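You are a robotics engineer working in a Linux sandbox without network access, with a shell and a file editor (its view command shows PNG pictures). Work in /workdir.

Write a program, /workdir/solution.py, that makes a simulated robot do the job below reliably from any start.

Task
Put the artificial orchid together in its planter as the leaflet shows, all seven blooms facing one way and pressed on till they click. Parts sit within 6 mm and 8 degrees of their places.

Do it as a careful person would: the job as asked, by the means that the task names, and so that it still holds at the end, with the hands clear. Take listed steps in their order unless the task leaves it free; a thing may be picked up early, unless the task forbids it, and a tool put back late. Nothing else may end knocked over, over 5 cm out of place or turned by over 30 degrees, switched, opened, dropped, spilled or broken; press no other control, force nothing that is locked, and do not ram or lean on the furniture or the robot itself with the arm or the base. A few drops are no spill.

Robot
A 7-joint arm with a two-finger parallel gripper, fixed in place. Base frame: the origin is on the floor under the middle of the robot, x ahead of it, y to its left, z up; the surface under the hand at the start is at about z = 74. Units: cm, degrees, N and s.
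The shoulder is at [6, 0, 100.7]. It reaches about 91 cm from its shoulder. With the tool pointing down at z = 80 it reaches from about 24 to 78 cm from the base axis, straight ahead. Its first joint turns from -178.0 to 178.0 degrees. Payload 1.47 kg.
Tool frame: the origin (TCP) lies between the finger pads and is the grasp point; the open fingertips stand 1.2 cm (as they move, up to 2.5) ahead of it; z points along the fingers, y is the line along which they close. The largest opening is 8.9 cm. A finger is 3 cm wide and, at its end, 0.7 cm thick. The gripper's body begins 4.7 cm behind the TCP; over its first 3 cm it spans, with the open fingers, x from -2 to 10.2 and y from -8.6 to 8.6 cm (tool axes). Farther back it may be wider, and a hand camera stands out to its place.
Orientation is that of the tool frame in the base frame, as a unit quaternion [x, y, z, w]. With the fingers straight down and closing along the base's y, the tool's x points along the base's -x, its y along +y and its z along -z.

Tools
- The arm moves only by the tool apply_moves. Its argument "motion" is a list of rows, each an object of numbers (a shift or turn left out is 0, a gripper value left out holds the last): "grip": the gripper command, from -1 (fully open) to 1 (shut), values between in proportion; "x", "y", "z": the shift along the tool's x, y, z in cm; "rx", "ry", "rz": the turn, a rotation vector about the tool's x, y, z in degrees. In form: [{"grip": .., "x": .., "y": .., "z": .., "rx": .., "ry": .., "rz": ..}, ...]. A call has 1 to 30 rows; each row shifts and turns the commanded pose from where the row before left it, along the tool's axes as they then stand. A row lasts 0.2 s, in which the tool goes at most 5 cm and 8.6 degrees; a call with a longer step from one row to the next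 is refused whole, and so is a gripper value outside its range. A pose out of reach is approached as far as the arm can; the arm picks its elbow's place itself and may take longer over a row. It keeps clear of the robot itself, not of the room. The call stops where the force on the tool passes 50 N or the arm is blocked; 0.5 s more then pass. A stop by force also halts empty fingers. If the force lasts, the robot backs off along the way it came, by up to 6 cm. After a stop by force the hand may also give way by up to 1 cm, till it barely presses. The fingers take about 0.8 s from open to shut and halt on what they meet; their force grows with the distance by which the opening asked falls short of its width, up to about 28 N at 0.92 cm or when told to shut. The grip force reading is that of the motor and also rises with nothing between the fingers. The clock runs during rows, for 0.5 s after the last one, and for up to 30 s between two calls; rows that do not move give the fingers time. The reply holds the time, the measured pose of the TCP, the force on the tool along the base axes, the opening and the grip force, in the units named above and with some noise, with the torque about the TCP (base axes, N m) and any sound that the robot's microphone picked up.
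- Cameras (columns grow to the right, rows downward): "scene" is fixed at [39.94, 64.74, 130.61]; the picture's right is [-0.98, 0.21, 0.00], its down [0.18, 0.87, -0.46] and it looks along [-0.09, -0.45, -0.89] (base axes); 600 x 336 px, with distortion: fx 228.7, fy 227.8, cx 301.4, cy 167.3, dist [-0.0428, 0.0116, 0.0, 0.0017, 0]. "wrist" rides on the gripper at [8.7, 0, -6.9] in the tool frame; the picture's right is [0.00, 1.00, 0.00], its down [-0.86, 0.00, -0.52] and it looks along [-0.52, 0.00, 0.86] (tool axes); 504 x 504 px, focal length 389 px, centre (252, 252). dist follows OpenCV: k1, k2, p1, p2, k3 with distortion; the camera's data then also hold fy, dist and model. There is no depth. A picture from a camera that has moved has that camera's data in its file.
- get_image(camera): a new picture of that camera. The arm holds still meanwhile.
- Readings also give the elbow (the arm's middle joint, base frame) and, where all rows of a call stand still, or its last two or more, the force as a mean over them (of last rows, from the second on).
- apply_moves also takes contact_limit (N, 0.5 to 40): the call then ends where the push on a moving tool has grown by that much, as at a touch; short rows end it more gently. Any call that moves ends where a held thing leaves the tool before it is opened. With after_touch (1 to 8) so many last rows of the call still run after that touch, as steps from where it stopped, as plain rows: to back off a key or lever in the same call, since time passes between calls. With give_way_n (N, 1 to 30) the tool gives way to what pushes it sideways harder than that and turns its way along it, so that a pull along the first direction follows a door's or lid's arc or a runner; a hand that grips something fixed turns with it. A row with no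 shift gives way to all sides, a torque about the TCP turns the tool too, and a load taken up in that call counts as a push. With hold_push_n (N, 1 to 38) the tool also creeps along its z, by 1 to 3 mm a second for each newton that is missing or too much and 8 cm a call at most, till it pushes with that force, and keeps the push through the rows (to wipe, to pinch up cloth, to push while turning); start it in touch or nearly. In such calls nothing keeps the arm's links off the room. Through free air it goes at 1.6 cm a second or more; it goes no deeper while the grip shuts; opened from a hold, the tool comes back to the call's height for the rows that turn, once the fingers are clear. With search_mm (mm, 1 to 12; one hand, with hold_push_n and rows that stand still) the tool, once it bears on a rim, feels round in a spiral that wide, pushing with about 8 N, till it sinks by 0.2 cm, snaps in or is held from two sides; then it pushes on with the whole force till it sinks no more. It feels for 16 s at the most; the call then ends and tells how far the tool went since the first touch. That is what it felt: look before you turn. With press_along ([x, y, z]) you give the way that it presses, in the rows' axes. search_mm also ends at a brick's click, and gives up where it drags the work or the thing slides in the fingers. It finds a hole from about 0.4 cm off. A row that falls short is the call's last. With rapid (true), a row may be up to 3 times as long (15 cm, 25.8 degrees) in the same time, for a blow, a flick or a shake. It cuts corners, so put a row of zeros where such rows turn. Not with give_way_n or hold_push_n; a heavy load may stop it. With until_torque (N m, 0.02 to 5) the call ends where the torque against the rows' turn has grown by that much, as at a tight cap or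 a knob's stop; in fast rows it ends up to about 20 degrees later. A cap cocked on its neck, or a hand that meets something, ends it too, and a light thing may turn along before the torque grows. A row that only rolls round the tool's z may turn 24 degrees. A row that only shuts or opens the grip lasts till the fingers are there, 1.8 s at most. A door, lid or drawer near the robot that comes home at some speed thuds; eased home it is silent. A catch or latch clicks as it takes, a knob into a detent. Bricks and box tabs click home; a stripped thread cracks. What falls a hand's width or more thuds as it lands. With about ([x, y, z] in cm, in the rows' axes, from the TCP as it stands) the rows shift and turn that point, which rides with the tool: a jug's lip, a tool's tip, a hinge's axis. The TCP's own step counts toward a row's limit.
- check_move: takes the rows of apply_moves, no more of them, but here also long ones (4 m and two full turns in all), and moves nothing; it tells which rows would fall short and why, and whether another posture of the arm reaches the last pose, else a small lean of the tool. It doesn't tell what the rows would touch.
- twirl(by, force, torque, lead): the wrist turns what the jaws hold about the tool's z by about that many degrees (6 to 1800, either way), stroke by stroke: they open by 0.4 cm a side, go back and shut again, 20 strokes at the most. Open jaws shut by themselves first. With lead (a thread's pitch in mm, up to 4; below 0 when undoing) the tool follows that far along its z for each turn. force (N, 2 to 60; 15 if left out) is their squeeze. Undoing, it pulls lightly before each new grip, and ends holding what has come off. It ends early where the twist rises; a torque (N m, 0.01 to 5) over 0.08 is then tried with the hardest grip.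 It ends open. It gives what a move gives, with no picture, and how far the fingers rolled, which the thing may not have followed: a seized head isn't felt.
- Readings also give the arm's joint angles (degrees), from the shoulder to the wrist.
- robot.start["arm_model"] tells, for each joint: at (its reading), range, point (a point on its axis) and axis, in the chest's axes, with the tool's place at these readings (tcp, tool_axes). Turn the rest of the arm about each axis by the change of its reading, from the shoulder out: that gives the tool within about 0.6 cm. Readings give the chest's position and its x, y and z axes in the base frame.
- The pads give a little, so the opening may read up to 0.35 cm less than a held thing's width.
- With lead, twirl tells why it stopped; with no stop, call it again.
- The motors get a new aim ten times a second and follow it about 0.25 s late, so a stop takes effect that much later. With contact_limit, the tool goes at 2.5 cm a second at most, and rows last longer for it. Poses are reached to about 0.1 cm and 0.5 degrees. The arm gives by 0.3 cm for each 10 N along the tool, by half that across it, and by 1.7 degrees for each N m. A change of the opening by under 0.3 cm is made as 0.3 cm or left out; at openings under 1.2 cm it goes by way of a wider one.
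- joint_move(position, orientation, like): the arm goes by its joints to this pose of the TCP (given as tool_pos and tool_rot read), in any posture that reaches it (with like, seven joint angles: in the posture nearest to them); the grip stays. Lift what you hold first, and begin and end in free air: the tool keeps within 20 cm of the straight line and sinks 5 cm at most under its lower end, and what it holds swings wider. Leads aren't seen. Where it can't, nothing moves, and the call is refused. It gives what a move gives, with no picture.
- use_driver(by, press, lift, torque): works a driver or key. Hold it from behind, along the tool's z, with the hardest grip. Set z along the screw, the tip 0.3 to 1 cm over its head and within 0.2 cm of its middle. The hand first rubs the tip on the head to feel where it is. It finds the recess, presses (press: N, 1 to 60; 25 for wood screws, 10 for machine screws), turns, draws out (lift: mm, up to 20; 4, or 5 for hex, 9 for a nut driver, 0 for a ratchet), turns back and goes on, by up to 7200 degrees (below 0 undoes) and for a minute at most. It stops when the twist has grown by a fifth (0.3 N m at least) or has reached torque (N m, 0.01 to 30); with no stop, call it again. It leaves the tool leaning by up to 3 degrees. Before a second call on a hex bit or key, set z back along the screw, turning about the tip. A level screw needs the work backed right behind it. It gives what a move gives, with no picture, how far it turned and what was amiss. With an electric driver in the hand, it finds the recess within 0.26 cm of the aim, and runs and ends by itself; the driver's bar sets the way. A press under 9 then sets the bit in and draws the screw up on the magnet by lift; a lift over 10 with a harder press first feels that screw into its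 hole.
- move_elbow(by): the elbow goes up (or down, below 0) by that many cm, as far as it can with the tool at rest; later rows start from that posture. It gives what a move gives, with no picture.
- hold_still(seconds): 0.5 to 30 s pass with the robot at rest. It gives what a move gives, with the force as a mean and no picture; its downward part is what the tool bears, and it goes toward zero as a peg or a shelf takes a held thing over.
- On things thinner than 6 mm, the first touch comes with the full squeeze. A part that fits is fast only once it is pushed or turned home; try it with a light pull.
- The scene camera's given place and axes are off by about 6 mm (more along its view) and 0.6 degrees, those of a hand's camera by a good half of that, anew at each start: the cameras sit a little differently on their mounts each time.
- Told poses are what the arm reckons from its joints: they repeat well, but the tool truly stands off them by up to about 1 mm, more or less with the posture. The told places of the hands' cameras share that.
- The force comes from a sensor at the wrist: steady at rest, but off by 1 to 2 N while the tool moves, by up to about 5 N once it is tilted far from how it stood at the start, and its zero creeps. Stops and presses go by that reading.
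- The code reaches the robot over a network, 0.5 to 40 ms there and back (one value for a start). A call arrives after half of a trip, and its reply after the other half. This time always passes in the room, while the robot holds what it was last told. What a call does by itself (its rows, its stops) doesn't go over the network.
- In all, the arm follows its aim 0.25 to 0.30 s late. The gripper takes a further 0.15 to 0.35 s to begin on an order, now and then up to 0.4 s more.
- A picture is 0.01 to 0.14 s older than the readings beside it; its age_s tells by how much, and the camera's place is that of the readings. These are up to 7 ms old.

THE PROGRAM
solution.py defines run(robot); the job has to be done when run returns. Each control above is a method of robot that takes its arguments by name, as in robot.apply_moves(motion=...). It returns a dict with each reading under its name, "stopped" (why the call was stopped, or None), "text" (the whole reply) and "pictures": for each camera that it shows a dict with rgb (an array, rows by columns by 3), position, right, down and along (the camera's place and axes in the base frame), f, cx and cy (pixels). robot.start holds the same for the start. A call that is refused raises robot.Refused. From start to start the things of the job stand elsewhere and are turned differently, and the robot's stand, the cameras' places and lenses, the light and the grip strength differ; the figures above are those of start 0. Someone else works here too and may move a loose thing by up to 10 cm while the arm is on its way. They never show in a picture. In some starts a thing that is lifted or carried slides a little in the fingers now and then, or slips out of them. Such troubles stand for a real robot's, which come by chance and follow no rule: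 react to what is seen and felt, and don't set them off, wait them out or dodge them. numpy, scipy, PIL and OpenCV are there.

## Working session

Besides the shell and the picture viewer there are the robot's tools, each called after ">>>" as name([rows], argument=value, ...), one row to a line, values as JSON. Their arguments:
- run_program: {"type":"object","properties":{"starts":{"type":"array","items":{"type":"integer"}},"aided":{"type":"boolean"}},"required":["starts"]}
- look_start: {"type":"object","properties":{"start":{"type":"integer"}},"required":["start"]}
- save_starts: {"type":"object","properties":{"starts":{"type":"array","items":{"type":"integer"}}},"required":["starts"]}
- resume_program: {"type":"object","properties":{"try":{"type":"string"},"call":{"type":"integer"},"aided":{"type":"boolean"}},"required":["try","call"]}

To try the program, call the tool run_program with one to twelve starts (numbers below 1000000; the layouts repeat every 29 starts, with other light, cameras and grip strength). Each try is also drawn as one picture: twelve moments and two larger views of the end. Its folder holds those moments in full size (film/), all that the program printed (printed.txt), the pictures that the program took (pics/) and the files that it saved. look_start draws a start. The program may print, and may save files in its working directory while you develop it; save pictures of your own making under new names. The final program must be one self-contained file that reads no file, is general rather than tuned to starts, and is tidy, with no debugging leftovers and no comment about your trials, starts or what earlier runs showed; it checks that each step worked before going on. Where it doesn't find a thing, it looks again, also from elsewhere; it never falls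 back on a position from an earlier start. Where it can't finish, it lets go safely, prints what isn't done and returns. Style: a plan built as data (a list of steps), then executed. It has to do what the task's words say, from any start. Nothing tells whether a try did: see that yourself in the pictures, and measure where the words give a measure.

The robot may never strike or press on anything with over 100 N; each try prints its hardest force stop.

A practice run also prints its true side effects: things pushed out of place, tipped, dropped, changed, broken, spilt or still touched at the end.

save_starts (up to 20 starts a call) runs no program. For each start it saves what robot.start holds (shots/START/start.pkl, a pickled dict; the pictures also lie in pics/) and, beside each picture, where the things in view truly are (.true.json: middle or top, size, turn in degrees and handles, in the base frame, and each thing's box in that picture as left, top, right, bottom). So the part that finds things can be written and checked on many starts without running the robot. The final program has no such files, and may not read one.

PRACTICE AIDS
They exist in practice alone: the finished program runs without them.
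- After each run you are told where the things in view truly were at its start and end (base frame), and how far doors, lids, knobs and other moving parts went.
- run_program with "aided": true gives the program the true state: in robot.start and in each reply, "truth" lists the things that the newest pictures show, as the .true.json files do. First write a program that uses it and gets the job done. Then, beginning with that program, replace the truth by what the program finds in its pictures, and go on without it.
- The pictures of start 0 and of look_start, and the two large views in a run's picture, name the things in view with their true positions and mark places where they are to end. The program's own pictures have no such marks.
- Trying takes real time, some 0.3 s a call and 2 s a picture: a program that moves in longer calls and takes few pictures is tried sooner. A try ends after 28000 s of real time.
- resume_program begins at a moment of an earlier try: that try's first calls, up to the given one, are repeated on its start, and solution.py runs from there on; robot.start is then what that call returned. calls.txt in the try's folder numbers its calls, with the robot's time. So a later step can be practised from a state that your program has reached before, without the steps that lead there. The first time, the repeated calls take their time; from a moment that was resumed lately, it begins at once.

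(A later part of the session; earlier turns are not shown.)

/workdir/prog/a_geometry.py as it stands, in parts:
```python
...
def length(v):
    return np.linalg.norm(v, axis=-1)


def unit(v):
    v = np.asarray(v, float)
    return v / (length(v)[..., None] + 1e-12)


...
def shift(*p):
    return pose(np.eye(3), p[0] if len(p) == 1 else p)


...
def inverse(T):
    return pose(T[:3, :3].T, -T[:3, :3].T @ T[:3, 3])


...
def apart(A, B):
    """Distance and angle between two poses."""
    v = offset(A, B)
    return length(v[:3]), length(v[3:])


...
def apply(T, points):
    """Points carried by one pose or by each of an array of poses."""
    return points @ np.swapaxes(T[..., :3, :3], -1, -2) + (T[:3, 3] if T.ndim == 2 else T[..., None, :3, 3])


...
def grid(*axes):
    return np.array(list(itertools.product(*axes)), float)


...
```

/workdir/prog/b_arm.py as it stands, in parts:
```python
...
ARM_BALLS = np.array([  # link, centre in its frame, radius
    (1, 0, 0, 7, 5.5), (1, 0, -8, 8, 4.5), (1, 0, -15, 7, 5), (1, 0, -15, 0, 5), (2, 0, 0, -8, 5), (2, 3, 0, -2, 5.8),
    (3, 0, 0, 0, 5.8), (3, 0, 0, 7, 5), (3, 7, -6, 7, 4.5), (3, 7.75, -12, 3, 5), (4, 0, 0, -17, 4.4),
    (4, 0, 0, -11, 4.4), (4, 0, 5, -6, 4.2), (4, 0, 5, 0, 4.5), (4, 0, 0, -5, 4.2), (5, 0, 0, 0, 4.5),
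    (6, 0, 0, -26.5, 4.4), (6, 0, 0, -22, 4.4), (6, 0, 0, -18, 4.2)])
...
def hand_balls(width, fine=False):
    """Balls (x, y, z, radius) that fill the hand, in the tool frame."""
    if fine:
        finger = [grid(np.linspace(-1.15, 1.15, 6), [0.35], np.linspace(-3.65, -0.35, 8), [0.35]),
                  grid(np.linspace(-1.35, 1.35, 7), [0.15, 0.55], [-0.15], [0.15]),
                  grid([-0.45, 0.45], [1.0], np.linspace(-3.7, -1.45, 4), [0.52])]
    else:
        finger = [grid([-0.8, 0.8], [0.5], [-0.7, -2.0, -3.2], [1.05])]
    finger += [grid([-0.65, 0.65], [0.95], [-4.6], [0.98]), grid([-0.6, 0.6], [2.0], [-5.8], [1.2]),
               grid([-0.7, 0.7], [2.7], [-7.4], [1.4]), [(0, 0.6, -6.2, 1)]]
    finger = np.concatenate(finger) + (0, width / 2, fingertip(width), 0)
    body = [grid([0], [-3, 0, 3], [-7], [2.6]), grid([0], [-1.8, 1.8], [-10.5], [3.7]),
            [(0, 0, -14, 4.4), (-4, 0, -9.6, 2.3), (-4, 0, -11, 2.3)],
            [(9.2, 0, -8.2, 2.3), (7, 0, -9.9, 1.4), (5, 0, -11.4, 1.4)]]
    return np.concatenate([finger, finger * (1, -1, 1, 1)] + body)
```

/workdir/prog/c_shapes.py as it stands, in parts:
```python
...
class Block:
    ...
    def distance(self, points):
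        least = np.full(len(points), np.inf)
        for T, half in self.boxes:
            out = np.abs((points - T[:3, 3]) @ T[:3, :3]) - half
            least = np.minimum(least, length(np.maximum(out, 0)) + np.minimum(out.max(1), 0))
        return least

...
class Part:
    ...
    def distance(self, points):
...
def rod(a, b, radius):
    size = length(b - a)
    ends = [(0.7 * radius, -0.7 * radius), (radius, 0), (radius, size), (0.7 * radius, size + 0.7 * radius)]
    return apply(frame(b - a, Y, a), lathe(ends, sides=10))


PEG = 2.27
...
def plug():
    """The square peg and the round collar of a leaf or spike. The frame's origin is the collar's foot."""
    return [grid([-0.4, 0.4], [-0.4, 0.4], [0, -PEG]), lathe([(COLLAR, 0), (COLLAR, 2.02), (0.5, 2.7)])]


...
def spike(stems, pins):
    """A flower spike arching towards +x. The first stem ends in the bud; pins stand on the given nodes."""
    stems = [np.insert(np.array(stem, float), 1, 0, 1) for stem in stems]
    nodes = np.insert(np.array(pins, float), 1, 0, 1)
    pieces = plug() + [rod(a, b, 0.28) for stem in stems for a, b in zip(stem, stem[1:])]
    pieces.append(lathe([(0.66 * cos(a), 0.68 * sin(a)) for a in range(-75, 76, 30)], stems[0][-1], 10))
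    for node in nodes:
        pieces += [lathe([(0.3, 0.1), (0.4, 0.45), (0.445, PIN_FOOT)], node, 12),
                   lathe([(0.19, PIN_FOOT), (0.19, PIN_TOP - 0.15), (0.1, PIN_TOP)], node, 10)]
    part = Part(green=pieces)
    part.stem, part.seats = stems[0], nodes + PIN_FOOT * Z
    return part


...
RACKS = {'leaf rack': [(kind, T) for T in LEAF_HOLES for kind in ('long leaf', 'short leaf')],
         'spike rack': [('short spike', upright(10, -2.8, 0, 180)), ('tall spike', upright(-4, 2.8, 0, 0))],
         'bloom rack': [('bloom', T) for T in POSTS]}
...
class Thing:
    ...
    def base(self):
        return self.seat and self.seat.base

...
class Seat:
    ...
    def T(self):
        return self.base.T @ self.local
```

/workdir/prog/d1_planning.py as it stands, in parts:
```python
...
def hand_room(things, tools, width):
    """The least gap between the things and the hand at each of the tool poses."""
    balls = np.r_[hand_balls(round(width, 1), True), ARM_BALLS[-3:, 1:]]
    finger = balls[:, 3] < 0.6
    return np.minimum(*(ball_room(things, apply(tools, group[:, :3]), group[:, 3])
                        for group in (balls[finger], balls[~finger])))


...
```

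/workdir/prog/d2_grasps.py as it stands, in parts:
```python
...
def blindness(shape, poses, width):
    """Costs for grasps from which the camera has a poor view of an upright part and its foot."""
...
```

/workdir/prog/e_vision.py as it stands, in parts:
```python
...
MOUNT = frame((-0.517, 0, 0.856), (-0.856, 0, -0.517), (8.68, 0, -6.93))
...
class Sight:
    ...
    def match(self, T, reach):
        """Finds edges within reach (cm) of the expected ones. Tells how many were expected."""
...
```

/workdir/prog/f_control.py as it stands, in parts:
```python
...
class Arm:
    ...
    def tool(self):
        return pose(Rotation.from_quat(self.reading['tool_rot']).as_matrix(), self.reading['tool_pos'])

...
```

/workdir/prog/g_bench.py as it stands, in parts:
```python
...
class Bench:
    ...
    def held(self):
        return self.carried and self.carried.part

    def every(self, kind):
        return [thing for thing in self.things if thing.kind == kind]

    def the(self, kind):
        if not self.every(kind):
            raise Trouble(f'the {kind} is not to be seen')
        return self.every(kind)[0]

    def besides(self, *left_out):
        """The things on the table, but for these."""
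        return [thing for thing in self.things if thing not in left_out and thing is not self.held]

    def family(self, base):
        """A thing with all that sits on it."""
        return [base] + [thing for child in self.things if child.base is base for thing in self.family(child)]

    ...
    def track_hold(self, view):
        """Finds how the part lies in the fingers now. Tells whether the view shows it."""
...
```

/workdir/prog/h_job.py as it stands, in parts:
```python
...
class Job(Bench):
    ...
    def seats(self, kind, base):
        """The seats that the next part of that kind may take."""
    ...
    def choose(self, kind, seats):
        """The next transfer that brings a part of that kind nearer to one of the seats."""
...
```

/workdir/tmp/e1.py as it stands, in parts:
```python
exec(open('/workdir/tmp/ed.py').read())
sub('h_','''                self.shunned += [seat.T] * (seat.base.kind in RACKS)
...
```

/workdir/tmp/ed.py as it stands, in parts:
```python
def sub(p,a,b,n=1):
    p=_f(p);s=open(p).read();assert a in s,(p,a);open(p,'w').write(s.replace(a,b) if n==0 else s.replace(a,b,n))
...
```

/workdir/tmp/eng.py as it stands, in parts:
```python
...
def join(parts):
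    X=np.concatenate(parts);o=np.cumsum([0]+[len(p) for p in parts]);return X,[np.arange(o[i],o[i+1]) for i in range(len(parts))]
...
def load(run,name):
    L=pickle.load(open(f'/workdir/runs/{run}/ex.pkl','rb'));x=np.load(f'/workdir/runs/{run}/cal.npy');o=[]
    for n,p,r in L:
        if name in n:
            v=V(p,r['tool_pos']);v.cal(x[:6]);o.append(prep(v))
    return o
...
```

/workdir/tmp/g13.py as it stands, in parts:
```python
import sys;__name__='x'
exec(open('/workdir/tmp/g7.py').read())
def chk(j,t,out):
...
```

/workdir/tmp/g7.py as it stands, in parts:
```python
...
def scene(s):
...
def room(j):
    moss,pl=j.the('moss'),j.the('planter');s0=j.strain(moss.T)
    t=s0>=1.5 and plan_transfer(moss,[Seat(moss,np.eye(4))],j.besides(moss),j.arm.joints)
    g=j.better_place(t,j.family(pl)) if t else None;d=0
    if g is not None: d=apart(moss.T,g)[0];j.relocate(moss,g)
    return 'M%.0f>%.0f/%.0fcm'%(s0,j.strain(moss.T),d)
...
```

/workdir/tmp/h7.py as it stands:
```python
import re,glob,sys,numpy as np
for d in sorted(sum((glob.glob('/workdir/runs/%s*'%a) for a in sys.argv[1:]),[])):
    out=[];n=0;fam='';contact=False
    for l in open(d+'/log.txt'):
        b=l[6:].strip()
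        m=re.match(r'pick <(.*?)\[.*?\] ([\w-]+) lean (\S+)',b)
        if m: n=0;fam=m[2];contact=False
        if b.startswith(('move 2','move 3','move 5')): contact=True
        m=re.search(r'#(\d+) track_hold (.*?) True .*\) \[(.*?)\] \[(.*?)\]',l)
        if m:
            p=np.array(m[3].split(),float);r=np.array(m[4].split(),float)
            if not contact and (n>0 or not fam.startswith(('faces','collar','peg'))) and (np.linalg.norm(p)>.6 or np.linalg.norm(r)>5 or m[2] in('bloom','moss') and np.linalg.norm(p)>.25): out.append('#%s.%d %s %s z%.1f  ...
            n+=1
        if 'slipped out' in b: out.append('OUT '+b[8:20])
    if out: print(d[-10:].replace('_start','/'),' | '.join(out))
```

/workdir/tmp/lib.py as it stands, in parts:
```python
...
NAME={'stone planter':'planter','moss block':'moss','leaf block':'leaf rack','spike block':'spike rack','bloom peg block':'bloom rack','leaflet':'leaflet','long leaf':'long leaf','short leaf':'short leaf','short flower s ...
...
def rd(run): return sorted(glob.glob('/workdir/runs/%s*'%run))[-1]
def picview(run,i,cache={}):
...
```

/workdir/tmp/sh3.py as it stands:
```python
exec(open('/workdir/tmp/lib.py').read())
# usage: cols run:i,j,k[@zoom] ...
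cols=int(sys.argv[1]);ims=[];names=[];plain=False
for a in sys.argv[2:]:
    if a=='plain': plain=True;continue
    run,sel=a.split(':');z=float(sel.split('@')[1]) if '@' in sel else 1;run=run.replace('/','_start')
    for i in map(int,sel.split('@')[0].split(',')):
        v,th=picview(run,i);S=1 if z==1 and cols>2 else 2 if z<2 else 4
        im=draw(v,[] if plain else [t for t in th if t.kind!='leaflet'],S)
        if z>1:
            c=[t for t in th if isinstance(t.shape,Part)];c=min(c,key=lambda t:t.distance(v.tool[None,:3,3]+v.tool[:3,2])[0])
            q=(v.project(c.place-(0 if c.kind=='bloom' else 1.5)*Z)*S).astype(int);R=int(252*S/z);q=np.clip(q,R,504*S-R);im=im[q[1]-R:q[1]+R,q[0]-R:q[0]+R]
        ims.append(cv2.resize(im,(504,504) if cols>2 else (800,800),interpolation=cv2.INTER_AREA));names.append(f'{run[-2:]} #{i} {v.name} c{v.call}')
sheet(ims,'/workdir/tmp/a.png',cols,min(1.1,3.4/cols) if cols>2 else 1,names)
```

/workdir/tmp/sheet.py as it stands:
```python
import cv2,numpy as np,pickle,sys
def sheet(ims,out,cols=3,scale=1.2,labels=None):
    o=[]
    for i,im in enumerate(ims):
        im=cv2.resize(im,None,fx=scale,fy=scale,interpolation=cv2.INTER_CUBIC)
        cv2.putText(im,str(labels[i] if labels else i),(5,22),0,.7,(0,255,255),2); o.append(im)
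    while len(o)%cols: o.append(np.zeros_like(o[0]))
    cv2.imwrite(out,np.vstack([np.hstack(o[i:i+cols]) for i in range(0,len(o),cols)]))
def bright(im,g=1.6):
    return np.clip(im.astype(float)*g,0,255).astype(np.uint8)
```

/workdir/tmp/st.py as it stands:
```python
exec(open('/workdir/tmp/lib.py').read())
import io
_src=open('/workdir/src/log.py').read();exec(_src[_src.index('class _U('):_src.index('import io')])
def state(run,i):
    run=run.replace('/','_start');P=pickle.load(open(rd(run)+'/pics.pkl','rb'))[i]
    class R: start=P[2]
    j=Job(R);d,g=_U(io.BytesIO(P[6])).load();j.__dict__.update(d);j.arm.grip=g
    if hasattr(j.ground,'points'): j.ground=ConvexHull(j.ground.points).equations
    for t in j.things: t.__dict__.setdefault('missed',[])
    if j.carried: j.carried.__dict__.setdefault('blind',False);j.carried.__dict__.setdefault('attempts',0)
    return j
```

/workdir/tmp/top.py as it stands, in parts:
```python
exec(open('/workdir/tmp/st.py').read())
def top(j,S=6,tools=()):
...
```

View /workdir/tmp/a.png

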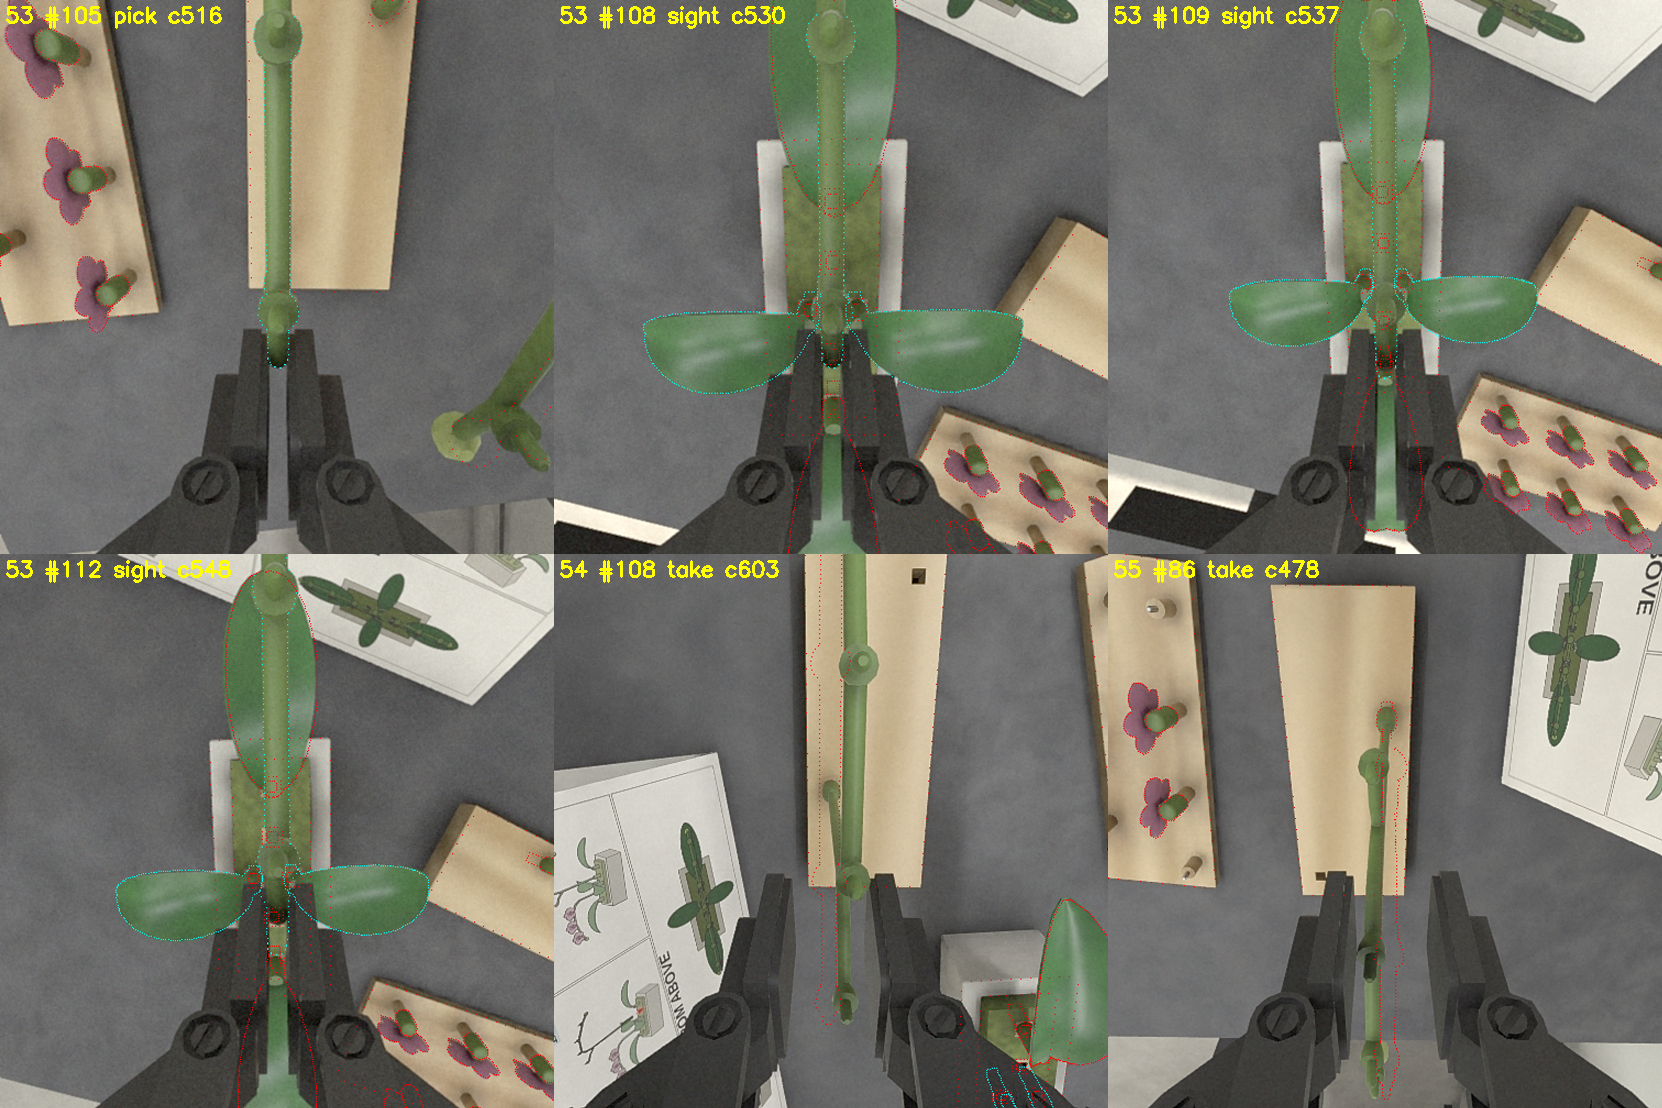

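```bash
cd /workdir && cat > tmp/n1.py <<'E'
import glob,re,numpy as np,sys
for d in sorted(sum([glob.glob('/workdir/runs/%s*'%p) for p in sys.argv[1:]],[])):
    cur=''
    for l in open(d+'/log.txt'):
        b=l[6:].strip()
        if b.startswith('pick <'): cur=b[5:100]
        m=re.match(r'move 4 left \[(.*?)\] F \[(.*?)\]',b)
        if m:
            L=np.array(m[1].split(),float);F=np.array(m[2].split(),float)
            if np.linalg.norm(L)>.2 or np.linalg.norm(F)>2.8: print(d[-11:],l[:6],re.sub(r'\[.*?\]','',cur),L,F,'STOP' in b)
E
python tmp/n1.py 036 039 040 041 042
```

```text
036_start36  234.6 <long leaf faces0 lean 47/77 seat:leaf rack-90 cost 293> [-0.06  0.09  0.03] [ 1.   1.1 -2.4] False
036_start37  189.8 <long leaf faces0 lean 9/66 seat:moss0 cost 162> [ 0.09 -0.16 -0.26] [-0.8  0.   0.3] True
039_start44  516.3 <short spike bend0 lean 13/15 seat:moss0 cost 113> [ 0.02  0.07 -0.09] [ 0.  -0.9  3.1] False
039_start45  556.6 <short spike bend0 lean 13/15 seat:moss0 cost 114> [-0.03  0.28 -1.15] [-0.8 -0.1  0.3] True
040_start51 1517.6 <bloom cap0 lean 13/15 seat:tall spike-90 cost 894> [-0.21 -0.01 -1.29] [ 0.7 -1.8  1.2] True
040_start51 1578.9 <bloom cap0 lean 14/15 seat:tall spike-90 cost 937> [-0.24 -0.08 -1.34] [ 0.7 -1.8  1.2] True
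040_start51 1646.9 <bloom cap0 lean 14/15 seat:tall spike-90 cost 976> [-0.19 -0.17 -1.29] [-0.2 -0.6  0.7] True
040_start51 1705.8 <bloom cap0 lean 14/15 seat:tall spike-90 cost 1018> [-0.22 -0.13 -1.38] [ 0.2 -1.3  1.3] True
040_start51 1764.6 <bloom cap0 lean 14/15 seat:tall spike-90 cost 1056> [-0.28 -0.11 -1.21] [ 0.9 -2.2  1.5] True
040_start51 1828.2 <bloom cap0 lean 14/15 seat:tall spike-90 cost 1098> [-0.21 -0.07 -1.27] [ 1.3 -1.9  0.9] True
042_start53  777.2 <short spike bend0 lean 13/15 seat:moss0 cost 112> [ 0.01  0.14 -0.32] [-0.8 -1.9  3.6] False
042_start54  667.3 <short spike bend0 lean 13/15 seat:moss180 cost 85> [-0.03  0.16 -0.26] [-0.5 -2.4  2.7] False
042_start55  471.4 <short spike bend0 lean 13/15 seat:moss180 cost 85> [-0.04  0.21 -0.11] [ 0.5 -2.1  3.7] False
```

```bash
cd /workdir && cat > tmp/n2.py <<'E'
exec(open('/workdir/tmp/st.py').read())
for run,t0 in (('042/53',777.2),('042/54',667.3),('042/55',471.4),('039/44',516.3),('039/45',556.6)):
    P=pickle.load(open(rd(run.replace('/','_start'))+'/pics.pkl','rb'))
    i=[k for k,p in enumerate(P) if p[0]=='take' and p[2]['time_s']<t0][-1]
    j=state(run,i);tall=j.the('tall spike');tool=j.arm.tool@shift(0,0,4.5)
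    pts=apply(inverse(tool)@tall.T,tall.shape.skin)
    B=np.r_[hand_balls(2.2,True),ARM_BALLS[-3:,1:]]
    D=length(pts[:,None]-B[:,:3])-B[:,3]
    k=np.argsort(D.min(1))[:1]
    print(run,i,'gap',D.min().round(2),pts[k].round(1),B[D[k].argmin(1)].round(1))
    ends=apply(inverse(tool)@tall.T,np.r_[tall.shape.seats+[0,0,.89],tall.shape.stem[-1:]]);print(ends.round(1).tolist())
E
python tmp/n2.py; grep -n "hand" tmp/h7.py | head
```

```text
042/53 104 gap 0.22 [[ 1.   5.2 -4.2]] [[ 0.7  3.8 -4.9  1.4]]
[[18.1, 5.5, -3.5], [13.1, 5.5, -6.6], [8.0, 5.5, -7.7], [2.4, 5.5, -6.4], [-0.5, 5.5, -3.4]]
042/54 83 gap 0.29 [[-1.1 -5.3 -4.2]] [[-0.7 -3.8 -4.9  1.4]]
[[-18.0, -5.5, -3.5], [-13.1, -5.5, -6.5], [-7.9, -5.6, -7.7], [-2.4, -5.6, -6.4], [0.5, -5.6, -3.3]]
042/55 61 gap 0.35 [[-1.1 -5.3 -4.1]] [[-0.7 -3.8 -4.9  1.4]]
[[-18.0, -5.6, -3.3], [-13.1, -5.6, -6.4], [-7.9, -5.6, -7.6], [-2.4, -5.6, -6.3], [0.5, -5.6, -3.2]]
039/44 66 gap 0.25 [[ 1.5  5.2 -4.9]] [[ 0.7  3.8 -4.9  1.4]]
[[17.5, 5.6, -2.9], [12.6, 5.6, -5.9], [7.4, 5.6, -7.1], [1.9, 5.6, -5.8], [-1.0, 5.6, -2.7]]
039/45 68 gap 0.02 [[ 1.  -5.1 -4.3]] [[ 0.7 -3.8 -4.9  1.4]]
[[-17.3, -5.5, -4.0], [-12.4, -5.5, -7.1], [-7.2, -5.5, -8.2], [-1.7, -5.5, -6.9], [1.2, -5.5, -3.8]]
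```

```bash
cd /workdir && cp -r prog tmp/bak/prog_042 && cat tmp/g7.py && cat tmp/ed.py && cat tmp/lib.py | head -60
```

```text
exec(open('/workdir/tmp/lib.py').read())
class R: start={'joint angles':[15,2,0,108,0,69,-130.],'gripper_width':8}
def scene(s):
    m,g,th=pickle.load(open(f'/workdir/tmp/new{s}.pkl','rb'));j=Job(R);j.things+=[Thing(k,T) for k,T in th]
    j.ground=ConvexHull(np.concatenate([apply(t.T,t.shape.hull)[:,:2] for t in j.things[1:]])).equations
    for t in j.things:
        for r in j.things:
            for k,T in RACKS.get(r.kind,()):
                if k==t.kind and length((r.T@T)[:3,3]-t.place)<1: t.seat=Seat(r,T)
    moss,pl=j.the('moss'),j.the('planter');moss.seat=j.seats('moss',pl)[0];moss.T=moss.seat.T
    room(j)
    return j
def room(j):
    moss,pl=j.the('moss'),j.the('planter');s0=j.strain(moss.T)
    t=s0>=1.5 and plan_transfer(moss,[Seat(moss,np.eye(4))],j.besides(moss),j.arm.joints)
    g=j.better_place(t,j.family(pl)) if t else None;d=0
    if g is not None: d=apart(moss.T,g)[0];j.relocate(moss,g)
    return 'M%.0f>%.0f/%.0fcm'%(s0,j.strain(moss.T),d)
if __name__=='__main__':
  for s in map(int,sys.argv[1:]) if len(sys.argv)>1 else range(29,58):
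    j=scene(s);moss=j.the('moss');out=[]
    for kind in ('long leaf','short leaf'):
        for _ in range(2):
            t0=time.time()
            for t in j.every(kind): t.examined=True
            try:
                b=j.choose(kind,j.seats(kind,moss));out.append('%s %s %.0f%s(%.0fs)'%(kind[0],b.family.name+'%.0f'%offset(np.eye(4),b.family.skew)[3],b.cost,'' if b.seat.base is moss else '*' if b.seat.base.kind!='room' else ' REST lean %.0f/%.0f'%(angle((b.part.T@b.grasp)[:3,2],-Z),angle((b.seat.T@b.grasp)[:3,2],-Z)),time.time()-t0));p=b.part
            except Trouble:
                p=[t for t in j.every(kind) if t.base is not moss][0];out.append('%s NONE %s r%.0f/%.0f up %s'%(kind[0],p.place.round(),length(p.place[:2]),length(p.middle[:2]),p.T[2,:3].round(1)))
            p.seat=j.seats(kind,moss)[0];p.T=p.seat.T
    for kind,base,n in (('short spike','moss',1),('bloom','short spike',3),('tall spike','moss',1),('bloom','tall spike',4)):
        for _ in range(n):
            S=j.seats(kind,j.the(base))
            try: b=j.choose(kind,S);p=b.part;out.append('%s %.0f%s'%(b.family.name[0],b.cost,'' if b.seat in S else '*'))
            except Trouble: out.append('NONE '+kind);p=[t for t in j.every(kind) if not t.base or t.base.kind in RACKS][0];b=None
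            p.seat=b.seat if b and b.seat in S else S[0];p.T=p.seat.T
    print(s,'|'.join(out),flush=True)

def sub(p,a,b,n=1):
    p=_f(p);s=open(p).read();assert a in s,(p,a);open(p,'w').write(s.replace(a,b) if n==0 else s.replace(a,b,n))
def cut(p,a,b,new):
    p=_f(p);s=open(p).read();i=s.index(a);j=s.index(b,i) if b else len(s);open(p,'w').write(s[:i]+new+s[j:])
def _f(p):
    import glob
    return p if '/' in p else glob.glob('/workdir/prog/'+p+'*')[0]
import glob,json,pickle,sys,time
for _f in sorted(glob.glob('/workdir/prog/*.py')): exec(compile(open(_f).read(),_f,'exec'))
sys.path.insert(0,'/workdir/tmp')
from sheet import sheet
def rundir(s): return sorted(glob.glob(f'/workdir/runs/0[12][0189]_start{s}/ex.pkl'))[-1][:-7]
def rawlog(s): return pickle.load(open(rundir(s)+'/ex.pkl','rb'))
def truth_of(s): return pickle.load(open(rundir(s)+'/truth.pkl','rb'))
NAME={'stone planter':'planter','moss block':'moss','leaf block':'leaf rack','spike block':'spike rack','bloom peg block':'bloom rack','leaflet':'leaflet','long leaf':'long leaf','short leaf':'short leaf','short flower spike':'short spike','tall flower spike':'tall spike','orchid bloom':'bloom'}
def views_of(L,cam=None):
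    cam=cam or Camera();V=[]
    for n,p,r in L:
        v=View(cam,p,r['tool_pos'],r['gripper_width']);v.name=n;V.append(v)
    return cam,V
def draw(v,things,S=1,g=.7,pts=()):
    im=cv2.resize(((np.clip(v.image[:,:,::-1],0,255)/255.)**g*255).astype('u1'),None,fx=S,fy=S,interpolation=cv2.INTER_CUBIC)
    for t in things:
        if t.kind=='room' or np.dot(t.middle-v.T[:3,3],v.T[:3,2])<3: continue
        for c,p,n in Sight(v,t,[]).expected(t.T):
            for q in v.project(apply(t.T,p)):
                if np.abs(q).max()<2000: cv2.circle(im,(int((q[0]+.5)*S),int((q[1]+.5)*S)),1 if S>1 else 0,(0,0,255) if 'short' not in t.kind else (255,255,0),-1)
    for q in pts: cv2.circle(im,(int((q[0]+.5)*S),int((q[1]+.5)*S)),1,(255,0,0),-1)
    return im
def crop(v,t,things,S=3,R=None):
    im=draw(v,things,S);c=(v.project(t.middle)*S).astype(int);R=R or 200
    im=cv2.copyMakeBorder(im,R,R,R,R,0);c=np.clip(c,0,504*S)
    return im[c[1]:c[1]+2*R,c[0]:c[0]+2*R]
def central(V,t): return sorted(V,key=lambda v:length(v.project(t.middle)-(252,200))+1000*(np.dot(t.middle-v.T[:3,3],v.T[:3,2])<3))
def loadblk(s,name='blk'):
    cam,V=views_of(rawlog(s));cam.mount,cam.gain,th=pickle.load(open(f'/workdir/tmp/{name}{s}.pkl','rb'))
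    return cam,V,[v for v in V if v.name=='survey'],[Thing(k,T) for k,T in th]

def rd(run): return sorted(glob.glob('/workdir/runs/%s*'%run))[-1]
def picview(run,i,cache={}):
    d=rd(run)
    if d not in cache: cache[d]=pickle.load(open(d+'/pics.pkl','rb'))
    n,p,r,(m,g,th),tr,call=cache[d][i][:6]
    F=sorted(glob.glob(d+'/pics/*_wrist.png'),key=lambda f:int(f.split('/')[-1].split('_')[0]))[1:]
    p=dict(p,rgb=cv2.imread(F[i])[:,:,::-1])
    cam=Camera();cam.mount,cam.gain=m,g
    v=View(cam,p,r['tool_pos'],r['gripper_width']);v.name=n;v.truth=tr;v.reading=r;v.call=call
    return v,[Thing(k,T) for k,T in th]
```

```bash
cd /workdir && cat > /tmp/e.py <<'E'
exec(open('/workdir/tmp/ed.py').read())
sub('b_',"""    finger += [grid([-0.65, 0.65], [0.95], [-4.6], [0.98]), grid([-0.6, 0.6], [2.0], [-5.8], [1.2]),
               grid([-0.7, 0.7], [2.7], [-7.4], [1.4]), [(0, 0.6, -6.2, 1)]]""",
"""    finger += [grid([-0.65, 0.65], [0.95], [-4.6], [0.98]), grid([-0.6, 0.6], [1.8], [-5.4], [1.1]),
               grid([-0.6, 0.6], [2.65], [-6.2], [1.5]), grid([-0.7, 0.7], [2.6], [-7.6], [1.4]), [(0, 0.6, -6.2, 1)]]""")
sub('c_',"""    pieces = plug() + [rod(a, b, 0.28) for stem in stems for a, b in zip(stem, stem[1:])]
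""","""    lines = [np.linspace(a, b, 2 + int(length(b - a) / 3)) for stem in stems for a, b in zip(stem, stem[1:])]
    pieces = plug() + [rod(a, b, 0.28) for line in lines for a, b in zip(line, line[1:])]
""")
E
python /tmp/e.py; cat > tmp/n3.py <<'E'
exec(open('/workdir/tmp/g7.py').read().split("if __name__")[0])
def hidden(shape,G):
    eye=(G@MOUNT)[:3,3];L=eye-(eye-4*unit(eye))*np.linspace(0,1,30)[:,None];return shape.distance(L).min()<.25
for s in map(int,sys.argv[1:]):
    j=scene(s);moss=j.the('moss');out=[]
    for kind in ('long leaf','short leaf'):
        for p in j.every(kind): p.seat=j.seats(kind,moss)[0];p.T=p.seat.T
    room(j)
    for kind in ('short spike','tall spike'):
        S=j.seats(kind,moss);b=j.choose(kind,S);p=b.part;G=b.grasp
        out.append('%s %s c%.0f%s hid%d bl%.0f z%s cam%s gap%.1f'%(kind[0],b.family.name,b.cost,'' if b.seat in S else '*',hidden(p.shape,G),blindness(p.shape,G[None],.56)[0],G[:3,2].round(1).tolist(),(G@MOUNT)[:3,3].round().astype(int).tolist(),hand_room(j.besides(p),(p.T@G)[None],b.family.opening)[0]))
        p.seat=b.seat if b.seat in S else S[0];p.T=p.seat.T
        for _ in range(3 if kind=='short spike' else 0):
            q=[t for t in j.every('bloom') if t.base.kind in RACKS][0];q.seat=j.seats('bloom',p)[0];q.T=q.seat.T
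    print(s,' | '.join(out).replace(', ',','),flush=True)
E
(python tmp/n3.py $(seq 29 43) > /tmp/o1 &  python tmp/n3.py $(seq 44 57) > /tmp/o2; wait); cat /tmp/o1 /tmp/o2
```

```text
29 s stem c124 hid0 bl12 z[0.4,-0.8,-0.5] cam[-1,2,19] gap4.0 | t stem c206 hid0 bl92 z[0.0,0.5,-0.9] cam[0,-13,10] gap5.2
30 s stem c227 hid0 bl44 z[0.2,-0.4,-0.9] cam[1,-3,19] gap0.9 | t stem c255* hid0 bl76 z[-0.4,0.8,-0.5] cam[1,-2,19] gap5.6
31 s stem c115 hid0 bl0 z[0.4,-0.3,-0.9] cam[3,-2,19] gap1.6 | t stem c213 hid0 bl76 z[-0.4,0.8,-0.5] cam[1,-2,19] gap5.7
32 s stem c179 hid0 bl12 z[0.4,-0.8,-0.5] cam[-1,2,19] gap4.1 | t stem c229 hid0 bl76 z[-0.4,0.8,-0.5] cam[1,-2,19] gap5.6
33 s stem c79 hid0 bl0 z[0.4,-0.3,-0.9] cam[3,-2,19] gap1.6 | t bend c26 hid0 bl0 z[0.0,0.0,-1.0] cam[-9,0,26] gap6.0
34 s stem c165 hid0 bl44 z[0.2,-0.4,-0.9] cam[1,-3,19] gap0.9 | t bend c26 hid0 bl2 z[0.3,0.0,-1.0] cam[-11,0,23] gap6.0
35 s bend c79 hid0 bl9 z[0.7,0.0,-0.7] cam[-13,0,9] gap2.1 | t bend c18 hid0 bl0 z[0.0,0.0,-1.0] cam[-9,0,26] gap6.0
36 s stem c185 hid0 bl0 z[0.4,-0.3,-0.9] cam[3,-2,19] gap1.6 | t bend c34 hid0 bl0 z[0.3,0.0,-1.0] cam[7,0,28] gap4.2
37 s stem c221 hid0 bl0 z[0.4,-0.3,-0.9] cam[3,-2,19] gap1.6 | t bend c87 hid0 bl0 z[0.5,0.0,-0.9] cam[3,0,29] gap2.6
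38 s stem c130 hid0 bl0 z[0.4,-0.3,-0.9] cam[3,-2,19] gap1.6 | t stem c209 hid0 bl101 z[0.0,0.7,-0.7] cam[0,-12,8] gap3.1
39 s stem c179 hid0 bl0 z[0.4,-0.3,-0.9] cam[3,-2,19] gap1.6 | t bend c135 hid1 bl30 z[0.7,0.0,-0.7] cam[1,0,29] gap1.7
40 s stem c224* hid0 bl44 z[0.2,-0.4,-0.9] cam[1,-3,19] gap1.0 | t bend c31 hid0 bl2 z[0.3,0.0,-1.0] cam[-11,0,23] gap3.1
41 s stem c190 hid0 bl76 z[-0.0,-0.5,-0.9] cam[0,-3,19] gap1.0 | t bend c23 hid0 bl0 z[0.3,0.0,-1.0] cam[7,0,28] gap6.0
42 s stem c100 hid0 bl0 z[0.4,-0.3,-0.9] cam[3,-2,19] gap1.7 | t bend c8 hid0 bl0 z[0.0,0.0,-1.0] cam[-9,0,26] gap6.0
43 s stem c127 hid0 bl12 z[0.4,-0.8,-0.5] cam[-1,2,19] gap3.9 | t stem c197 hid0 bl76 z[-0.4,0.8,-0.5] cam[1,-2,19] gap3.8
44 s stem c109 hid0 bl0 z[0.4,-0.3,-0.9] cam[3,-2,19] gap1.6 | t bend c12 hid0 bl0 z[0.0,0.0,-1.0] cam[-9,0,26] gap6.0
45 s stem c130 hid0 bl0 z[0.4,-0.3,-0.9] cam[3,-2,19] gap1.6 | t bend c8 hid0 bl0 z[0.0,0.0,-1.0] cam[-9,0,26] gap6.0
46 s stem c124 hid0 bl0 z[0.4,-0.3,-0.9] cam[3,-2,19] gap1.6 | t bend c14 hid0 bl0 z[0.0,0.0,-1.0] cam[-9,0,26] gap6.0
47 s stem c144 hid0 bl44 z[0.2,-0.4,-0.9] cam[1,-3,19] gap1.0 | t bend c114 hid0 bl0 z[0.5,0.0,-0.9] cam[3,0,29] gap6.0
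48 s stem c214 hid0 bl76 z[-0.0,-0.5,-0.9] cam[0,12,10] gap5.0 | t bend c140 hid1 bl30 z[0.7,0.0,-0.7] cam[1,0,29] gap6.0
49 s stem c185 hid0 bl0 z[0.4,-0.8,-0.5] cam[-2,3,19] gap3.8 | t stem c246 hid0 bl76 z[-0.4,0.8,-0.5] cam[1,-2,19] gap5.6
50 s stem c112 hid0 bl0 z[0.4,-0.3,-0.9] cam[3,-2,19] gap1.6 | t bend c85 hid0 bl0 z[0.5,0.0,-0.9] cam[3,0,29] gap6.0
51 s stem c179 hid0 bl76 z[-0.0,-0.5,-0.9] cam[0,12,10] gap5.1 | t bend c47 hid0 bl2 z[0.3,0.0,-1.0] cam[-11,0,23] gap4.6
52 s stem c158 hid0 bl12 z[0.4,-0.8,-0.5] cam[-1,2,19] gap5.4 | t bend c42 hid0 bl2 z[0.3,0.0,-1.0] cam[-11,0,23] gap6.0
53 s stem c87 hid0 bl0 z[0.4,-0.3,-0.9] cam[3,-2,19] gap1.6 | t bend c12 hid0 bl0 z[0.0,0.0,-1.0] cam[-8,0,27] gap6.0
54 s stem c85 hid0 bl0 z[0.4,-0.3,-0.9] cam[3,-2,19] gap1.6 | t bend c9 hid0 bl0 z[0.0,0.0,-1.0] cam[-9,0,26] gap6.0
55 s stem c88 hid0 bl0 z[0.4,-0.3,-0.9] cam[3,-2,19] gap1.6 | t bend c9 hid0 bl0 z[0.0,0.0,-1.0] cam[-9,0,26] gap6.0
56 s stem c243 hid0 bl88 z[-0.4,-0.6,-0.7] cam[6,11,7] gap1.8 | t stem c228 hid0 bl101 z[0.0,0.7,-0.7] cam[0,-12,8] gap4.4
57 s stem c127 hid0 bl12 z[0.4,-0.8,-0.5] cam[-1,2,19] gap5.4 | t bend c175 hid0 bl18 z[0.5,0.0,-0.9] cam[-12,0,19] gap6.0
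```

```bash
cd /workdir && cat > tmp/n4.py <<'E'
exec(open('/workdir/tmp/st.py').read())
# replay of the in-hand tracking: sort, runs
def err(t,tr):
    c=apply(t.T,(t.shape.hull.min(0)+t.shape.hull.max(0))/2)
    D=[c-x['centre'] for x in tr or () if isinstance(x,dict) and NAME.get(x['name'],x['name'])==t.kind]
    return length(min(D,key=length)) if D else -1
for d in sorted(sum([glob.glob('/workdir/runs/%s*'%p) for p in sys.argv[2:]],[])):
    run=d.split('/')[-1];P=pickle.load(open(d+'/pics.pkl','rb'));g=None;out=''
    for i,p in enumerate(P):
        if p[0] not in ('pick','sight','push_home','click_on') or len(p)<7: continue
        j=state(run,i)
        if not j.held or j.held.sort!=sys.argv[1]: continue
        if p[0]=='pick':
            if out: print(out,flush=True)
            g=j.carried.grasp;out='%s #%d %s %s %.1f:'%(run[:3]+run[-2:],i,j.held.kind[:1],j.carried.family.name,err(j.held,p[4]));n=0;continue
        n+=1
        if n>12: continue
        old=err(j.held,p[4]);v,_=picview(run,i);j.carried.grasp=g;T=j.held.T=v.tool@inverse(g)
        ok=j.track_hold(v);g=j.carried.grasp;m=length(apply(T,-PEG*Z)-apply(j.held.T,-PEG*Z))
        out+=' %.1f/%.1f%s%s'%(old,err(j.held,p[4]),'(%.1f,%.0f°)'%(m,apart(T,j.held.T)[1]) if m>.15 or apart(T,j.held.T)[1]>2 else '','' if ok else 'F')+'B'*j.carried.blind
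    if out: print(out,flush=True)
E
(python tmp/n4.py spike 036 039 > /tmp/o1 &  python tmp/n4.py spike 041 042 > /tmp/o2; wait); cat /tmp/o1 /tmp/o2
```

```text
04146 #64 s stem 0.2: 0.2/0.2(0.3,4°) 0.2/0.3 0.2/0.2 0.2/0.2
04146 #89 t bend 0.1: 0.2/0.1 0.2/0.2 0.1/0.1 0.1/0.1
04147 #81 s stem 0.3: 0.3/0.3 0.3/0.3 0.2/0.3 0.3/0.5(0.2,1°)
04147 #106 t bend 0.2: 0.1/0.1 0.2/0.2 0.2/0.2 0.2/0.2
04148 #68 s stem 0.1: 0.1/0.1 0.2/0.2 0.1/0.1 0.2/0.2
04148 #93 t bend 0.3: 0.2/0.2 0.2/0.2 0.2/0.2 0.2/0.2(0.2,1°)
04150 #77 s stem 0.4: 0.4/0.4 0.5/0.5 0.4/0.4 0.3/0.4
04150 #102 t bend 0.2: 0.3/0.3 0.3/0.3 0.2/0.2 0.2/0.3
04151 #91 s stem 0.2: 0.3/0.3(0.2,1°) 0.2/0.3 0.3/0.4 0.3/0.4
04151 #116 t bend 0.2: 0.2/0.2 0.2/0.3 0.2/0.2 0.2/0.2
04152 #64 s stem 0.4: 0.3/0.3 0.3/0.3 0.2/0.2 0.3/0.3 0.3/0.3
04152 #90 t bend 0.2: 0.2/0.2 0.1/0.1 0.2/0.2 0.2/0.2
04253 #105 s bend 0.1: 0.1/0.1 0.2/0.3 0.2/0.3 0.3/0.4(1.8,7°) 0.1/0.1(0.7,3°) 0.4/0.0 1.1/0.2 0.7/0.7(3.4,13°) 0.8/0.8(0.6,2°) 0.1/0.1(1.5,5°)B 0.1/0.1B 0.0/0.6(1.3,4°)
04253 #139 s bend 0.3: 0.3/0.2 0.3/0.3 0.3/0.3 0.3/0.3
04253 #164 t bend 0.1: 0.2/0.2 0.1/0.1 0.1/0.1 0.1/0.1
04254 #84 s bend 0.1: 0.1/0.1(0.3,1°) 0.0/0.1 0.1/0.1(0.2,0°) 0.2/0.2
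04254 #119 t bend 0.1: 0.2/0.1 0.2/0.1 0.2/0.2 0.2/0.1
04255 #62 s bend 0.2: 0.2/0.2 0.1/0.1 0.1/0.2 0.1/0.2
04255 #97 t bend 0.2: 0.2/0.2 0.3/0.4(0.3,0°) 0.2/0.3 0.2/0.3
04256 #73 s stem 0.2: 0.2/0.2 0.2/0.2 0.2/0.2 0.2/0.3
04256 #98 t stem 0.1: 2.1/0.2 2.5/0.2 2.9/0.1 2.8/0.1 2.9/0.1 2.9/0.1 2.9/0.1 3.1/0.1 3.0/0.1 3.0/0.2 3.1/0.2 3.0/0.1
04256 #214 t stem 0.2:Traceback (most recent call last):
  File "/workdir/tmp/n4.py", line 19, in <module>
    ok=j.track_hold(v);g=j.carried.grasp;m=length(apply(T,-PEG*Z)-apply(j.held.T,-PEG*Z))
  File "/workdir/prog/g_bench.py", line 157, in track_hold
    for T, most, enough in ((part.T, 0, 0.96), (part.T, 35, 0.55), (view.tool @ inverse(self.carried.planned), 120, 0)):
                                                                                        ^^^^^^^^^^^^^^^^^^^^
AttributeError: 'Transfer' object has no attribute 'planned'
```

```bash
cd /workdir && awk '$1>=767 && $1<=950' runs/041_start48/log.txt | grep -v " plan" | grep -vE "track (leaf rack|bloom rack|leaflet|spike rack)" | cut -c1-170 | head -50; echo;  awk '$1>=70 && $1<=116' runs/041_start47/log.txt | grep -v " plan" | cut -c1-200
```

```text
 767.1      #98 track tall spike True (0.79, 258) [-0.02 -0.09  0.01] [0.5 0.6 0.2] err [-0.1  0.2  0.2]
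 767.1  fit_parts bloom tall spike 4
 767.1   choose bloom [1] -> <bloom[64.0,-0.4,77.1] cap0 lean 3/1 seat:tall spike[-4.0,0.0,19.0]-90 cost 56> 
 767.1   pick <bloom[64.0,-0.4,77.1] cap0 lean 3/1 seat:tall spike[-4.0,0.0,19.0]-90 cost 56>
 778.4     #99 track bloom True (0.98, 85) [-0.05 -0.04  0.05] [ 0.6 -0.1  0.1] err [-0.1 -0.   0. ]
 781.0      move 4 left [ 0.03 -0.01  0.01] F [ 0.7 -0.1 -0.4] w 2.69 
 781.0      shut w 1.43 F [0.8, -0.2, -0.4]
 785.5     #100 track_hold bloom True ((0.85, 34), (0.94, 34), 45) [ 0.02  0.02 -0.02] [ 0.3 -1.5  2.2] err [-0.1 -0.  -0. ]
 785.5   choose bloom [1] -> <bloom[64.1,-0.6,80.1] cap0 lean 3/2 seat:tall spike[-4.0,0.0,19.0]-90 cost 30> 
 785.5   place seat:tall spike[-4.0,0.0,19.0]-90
 792.6     #101 track_hold bloom True ((0.97, 34), (0.97, 34), 3) [ 0. -0.  0.] [ 0.  0. -0.] err [-0.1 -0.   0. ]
 792.6     #101 track tall spike True (0.97, 271) [ 0.05 -0.01 -0.01] [0.  0.8 0.3] err [0.  0.1 0.1]
 796.2     #102 track_hold bloom True ((0.94, 34), (0.98, 43), 45) [0.05 0.15 0.21] [-2.1 -6.3 -1.1] err [0.  0.2 0.3]
 796.2     #102 track tall spike True (0.95, 565) [-0.01  0.01 -0.01] [ 0.   0.  -0.2] err [0.  0.1 0.1]
 801.7     #103 track_hold bloom True ((0.88, 43), (0.95, 41), 45) [0.07 0.02 0.09] [ 0.7 -1.4  0.4] err [0.2 0.2 0.4]
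 801.7     #103 track tall spike True (0.94, 790) [ 0.01 -0.    0.  ] [-0. -0.  0.] err [0.  0.1 0.1]
 804.8      move 2 left [-0.03  0.04 -1.19] F [ 1.2 -0.1 -0.4] w 1.43 STOP
 822.5      feel 18s ['[-0.01, -0.08, -0.07]']
 827.4     #104 track_hold bloom True ((0.88, 42), (0.95, 40), 45) [-0.   -0.07 -0.07] [2.5 0.6 5.7] err [0.1 0.1 0.3]
 827.4     #104 track tall spike True (0.92, 294) [-0.01  0.    0.01] [ 0.8  0.1 -0.1] err [0.  0.1 0.1]
 832.8     #105 track_hold bloom True ((0.78, 40), (0.9, 42), 45) [0.19 0.05 0.3 ] [ 2.4 -4.9 11.8] err [0.4 0.3 0.7]
 832.8     #105 track tall spike True (0.92, 504) [ 0.   -0.01  0.01] [ 0.  -0.1  0.1] err [0.  0.1 0.1]
 836.9      move 2 left [-0.06  0.06 -1.39] F [ 0.9 -0.4  0. ] w 1.43 STOP
 854.1      feel 17s ['[0.12, -0.16, 0.09]']
 858.9     #106 track_hold bloom True ((0.93, 42), (0.95, 44), 45) [-0.14  0.04 -0.14] [ -3.4   1.7 -10.4] err [0.2 0.1 0.5]
 858.9     #106 track tall spike True (0.88, 235) [ 0.01  0.04 -0.01] [-0.4  0.2 -0.4] err [-0.   0.1  0.1]
 864.2     #107 track_hold bloom True ((0.91, 44), (0.92, 36), 45) [-0. -0.  0.] [0. 0. 0.] err [0.2 0.1 0.5]
 864.2     #107 track tall spike True (0.85, 438) [ 0.01 -0.05  0.01] [-0.  -0.2  0.4] err [0.1 0.1 0.1]
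 867.3      move 2 left [-0.05  0.05 -1.28] F [ 1.  -0.1  0.2] w 1.43 STOP
 884.4      feel 17s ['[-0.16, 0.14, -0.34]']
 889.4     #108 track_hold bloom True ((0.89, 44), (0.92, 39), 45) [ 0.  0. -0.] [ 0. -0. -0.] err [0.2 0.2 0.4]
 889.4     #108 track tall spike True (0.93, 267) [ 0.01  0.01 -0.01] [ 0.3 -0.  -0.1] err [0.  0.1 0.1]
 894.6     #109 track_hold bloom True ((0.8, 44), (0.89, 38), 45) [0.89 0.33 0.42] [ 7.5 13.5 -3. ] err [0.7 0.4 0.8]
 894.6     #109 track tall spike True (0.94, 463) [-0.02 -0.01 -0.03] [-0.1  0.  -0.1] err [0.  0.1 0.1]
 898.7      move 2 left [-0.07 -0.01 -1.49] F [ 0.7  0.4 -0.8] w 1.43 STOP
 920.4      feel 22s ['[-0.09, -0.07, -0.13]']
 920.4    click_on seat:tall spike[-4.0,0.0,19.0]-90 3
 921.6       move  left [-0.02 -0.03 -0.18] F [0.5 0.3 2.5] w 1.43 
 922.7       move  left [ 0.01 -0.09 -0.18] F [-0.3  0.6  5.5] w 1.43 
 923.9       move  left [-0.02 -0.05 -0.19] F [-0.6  0.9  9. ] w 1.43 
 925.0       move  left [-0.04  0.   -0.16] F [-1.1  1.4 11.9] w 1.43 
 926.1       move  left [-0.01 -0.07 -0.22] F [-1.1  0.8 15.1] w 1.43 
 927.3       move  left [ 0.    0.01 -0.2 ] F [-1.1  1.  16.6] w 1.43 
 928.4       move  left [-0.02 -0.04 -0.19] F [-1.5  1.4 19.5] w 1.43 
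 929.6       move  left [-0.03 -0.05 -0.2 ] F [-2.3  2.  22.6] w 1.43 
 930.7       move  left [0.11 0.27 1.22] F [0.  0.8 5.1] w 1.43 
 931.9       move  left [-0.01  0.09  0.27] F [0.8 0.1 0.6] w 1.43 
 932.9      #110 track_hold bloom True ((0.72, 40), (0.93, 40), 45) [-0.08  0.17  0.03] [ -6.9  14.5 -13. ] err [0.6 0.4 0.4]
 932.9      #110 track tall spike True (0.99, 157) [0.04 0.01 0.02] [-1.3 -1.  -0.7] err [0.1 0.1 0.1]
 939.7     #111 track_hold bloom True ((0.82, 45), (0.95, 40), 45) [-0.59 -0.58  0.23] [  2.7 -32.4 -16.4] err [0.4 0.7 0.5]

  98.0     #11 track moss True (1.0, 192) [ 0.02 -0.03  0.04] [ 0.  -0.  -0.1] err [ 0.1 -0.   0.1]
 101.2      move 4 left [-0.08  0.09 -0.05] F [-0.1  0.2  0.7] w 7.49 
 101.2      shut w 5.62 F [0.2, -0.2, 0.6]
 106.1     #12 track_hold moss True ((1.0, 182), (1.0, 182), 3) [-0. -0.  0.] [-0. -0.  0.] err [0.  0.1 0. ]
 106.1   choose moss [2] -> <moss[34.8,21.6,83.0] sides0 lean 0/0 seat:planter[0.0,0.0,1.4]0 cost 13> 
 106.1   place seat:planter[0.0,0.0,1.4]0
 111.3     #13 track_hold moss True ((1.0, 182), (1.0, 182), 3) [-0. -0.  0.] [-0. -0.  0.] err [-0.  -0.   0.1]
 113.0      move 5 left [-3.14 -4.13  0.05] F [ 0.1 -0.1 -4.5] w 5.62 STOP
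 114.2    TROUBLE the moss met something on its way
 114.2  survey
```

```bash
cd /workdir && python tmp/sh3.py 3 041/48:100,102,103,105,109@2.5 041/47:13; grep -n "^ *11[0-4]\.\|^[0-9]* .*11[0-4]\." runs/041_start47/calls.txt | head
```

```text
61:61 110.2 s apply_moves
62:62 111.3 s hold_still
63:63 111.3 s get_image
64:64 113.0 s apply_moves
65:65 114.2 s apply_moves
```

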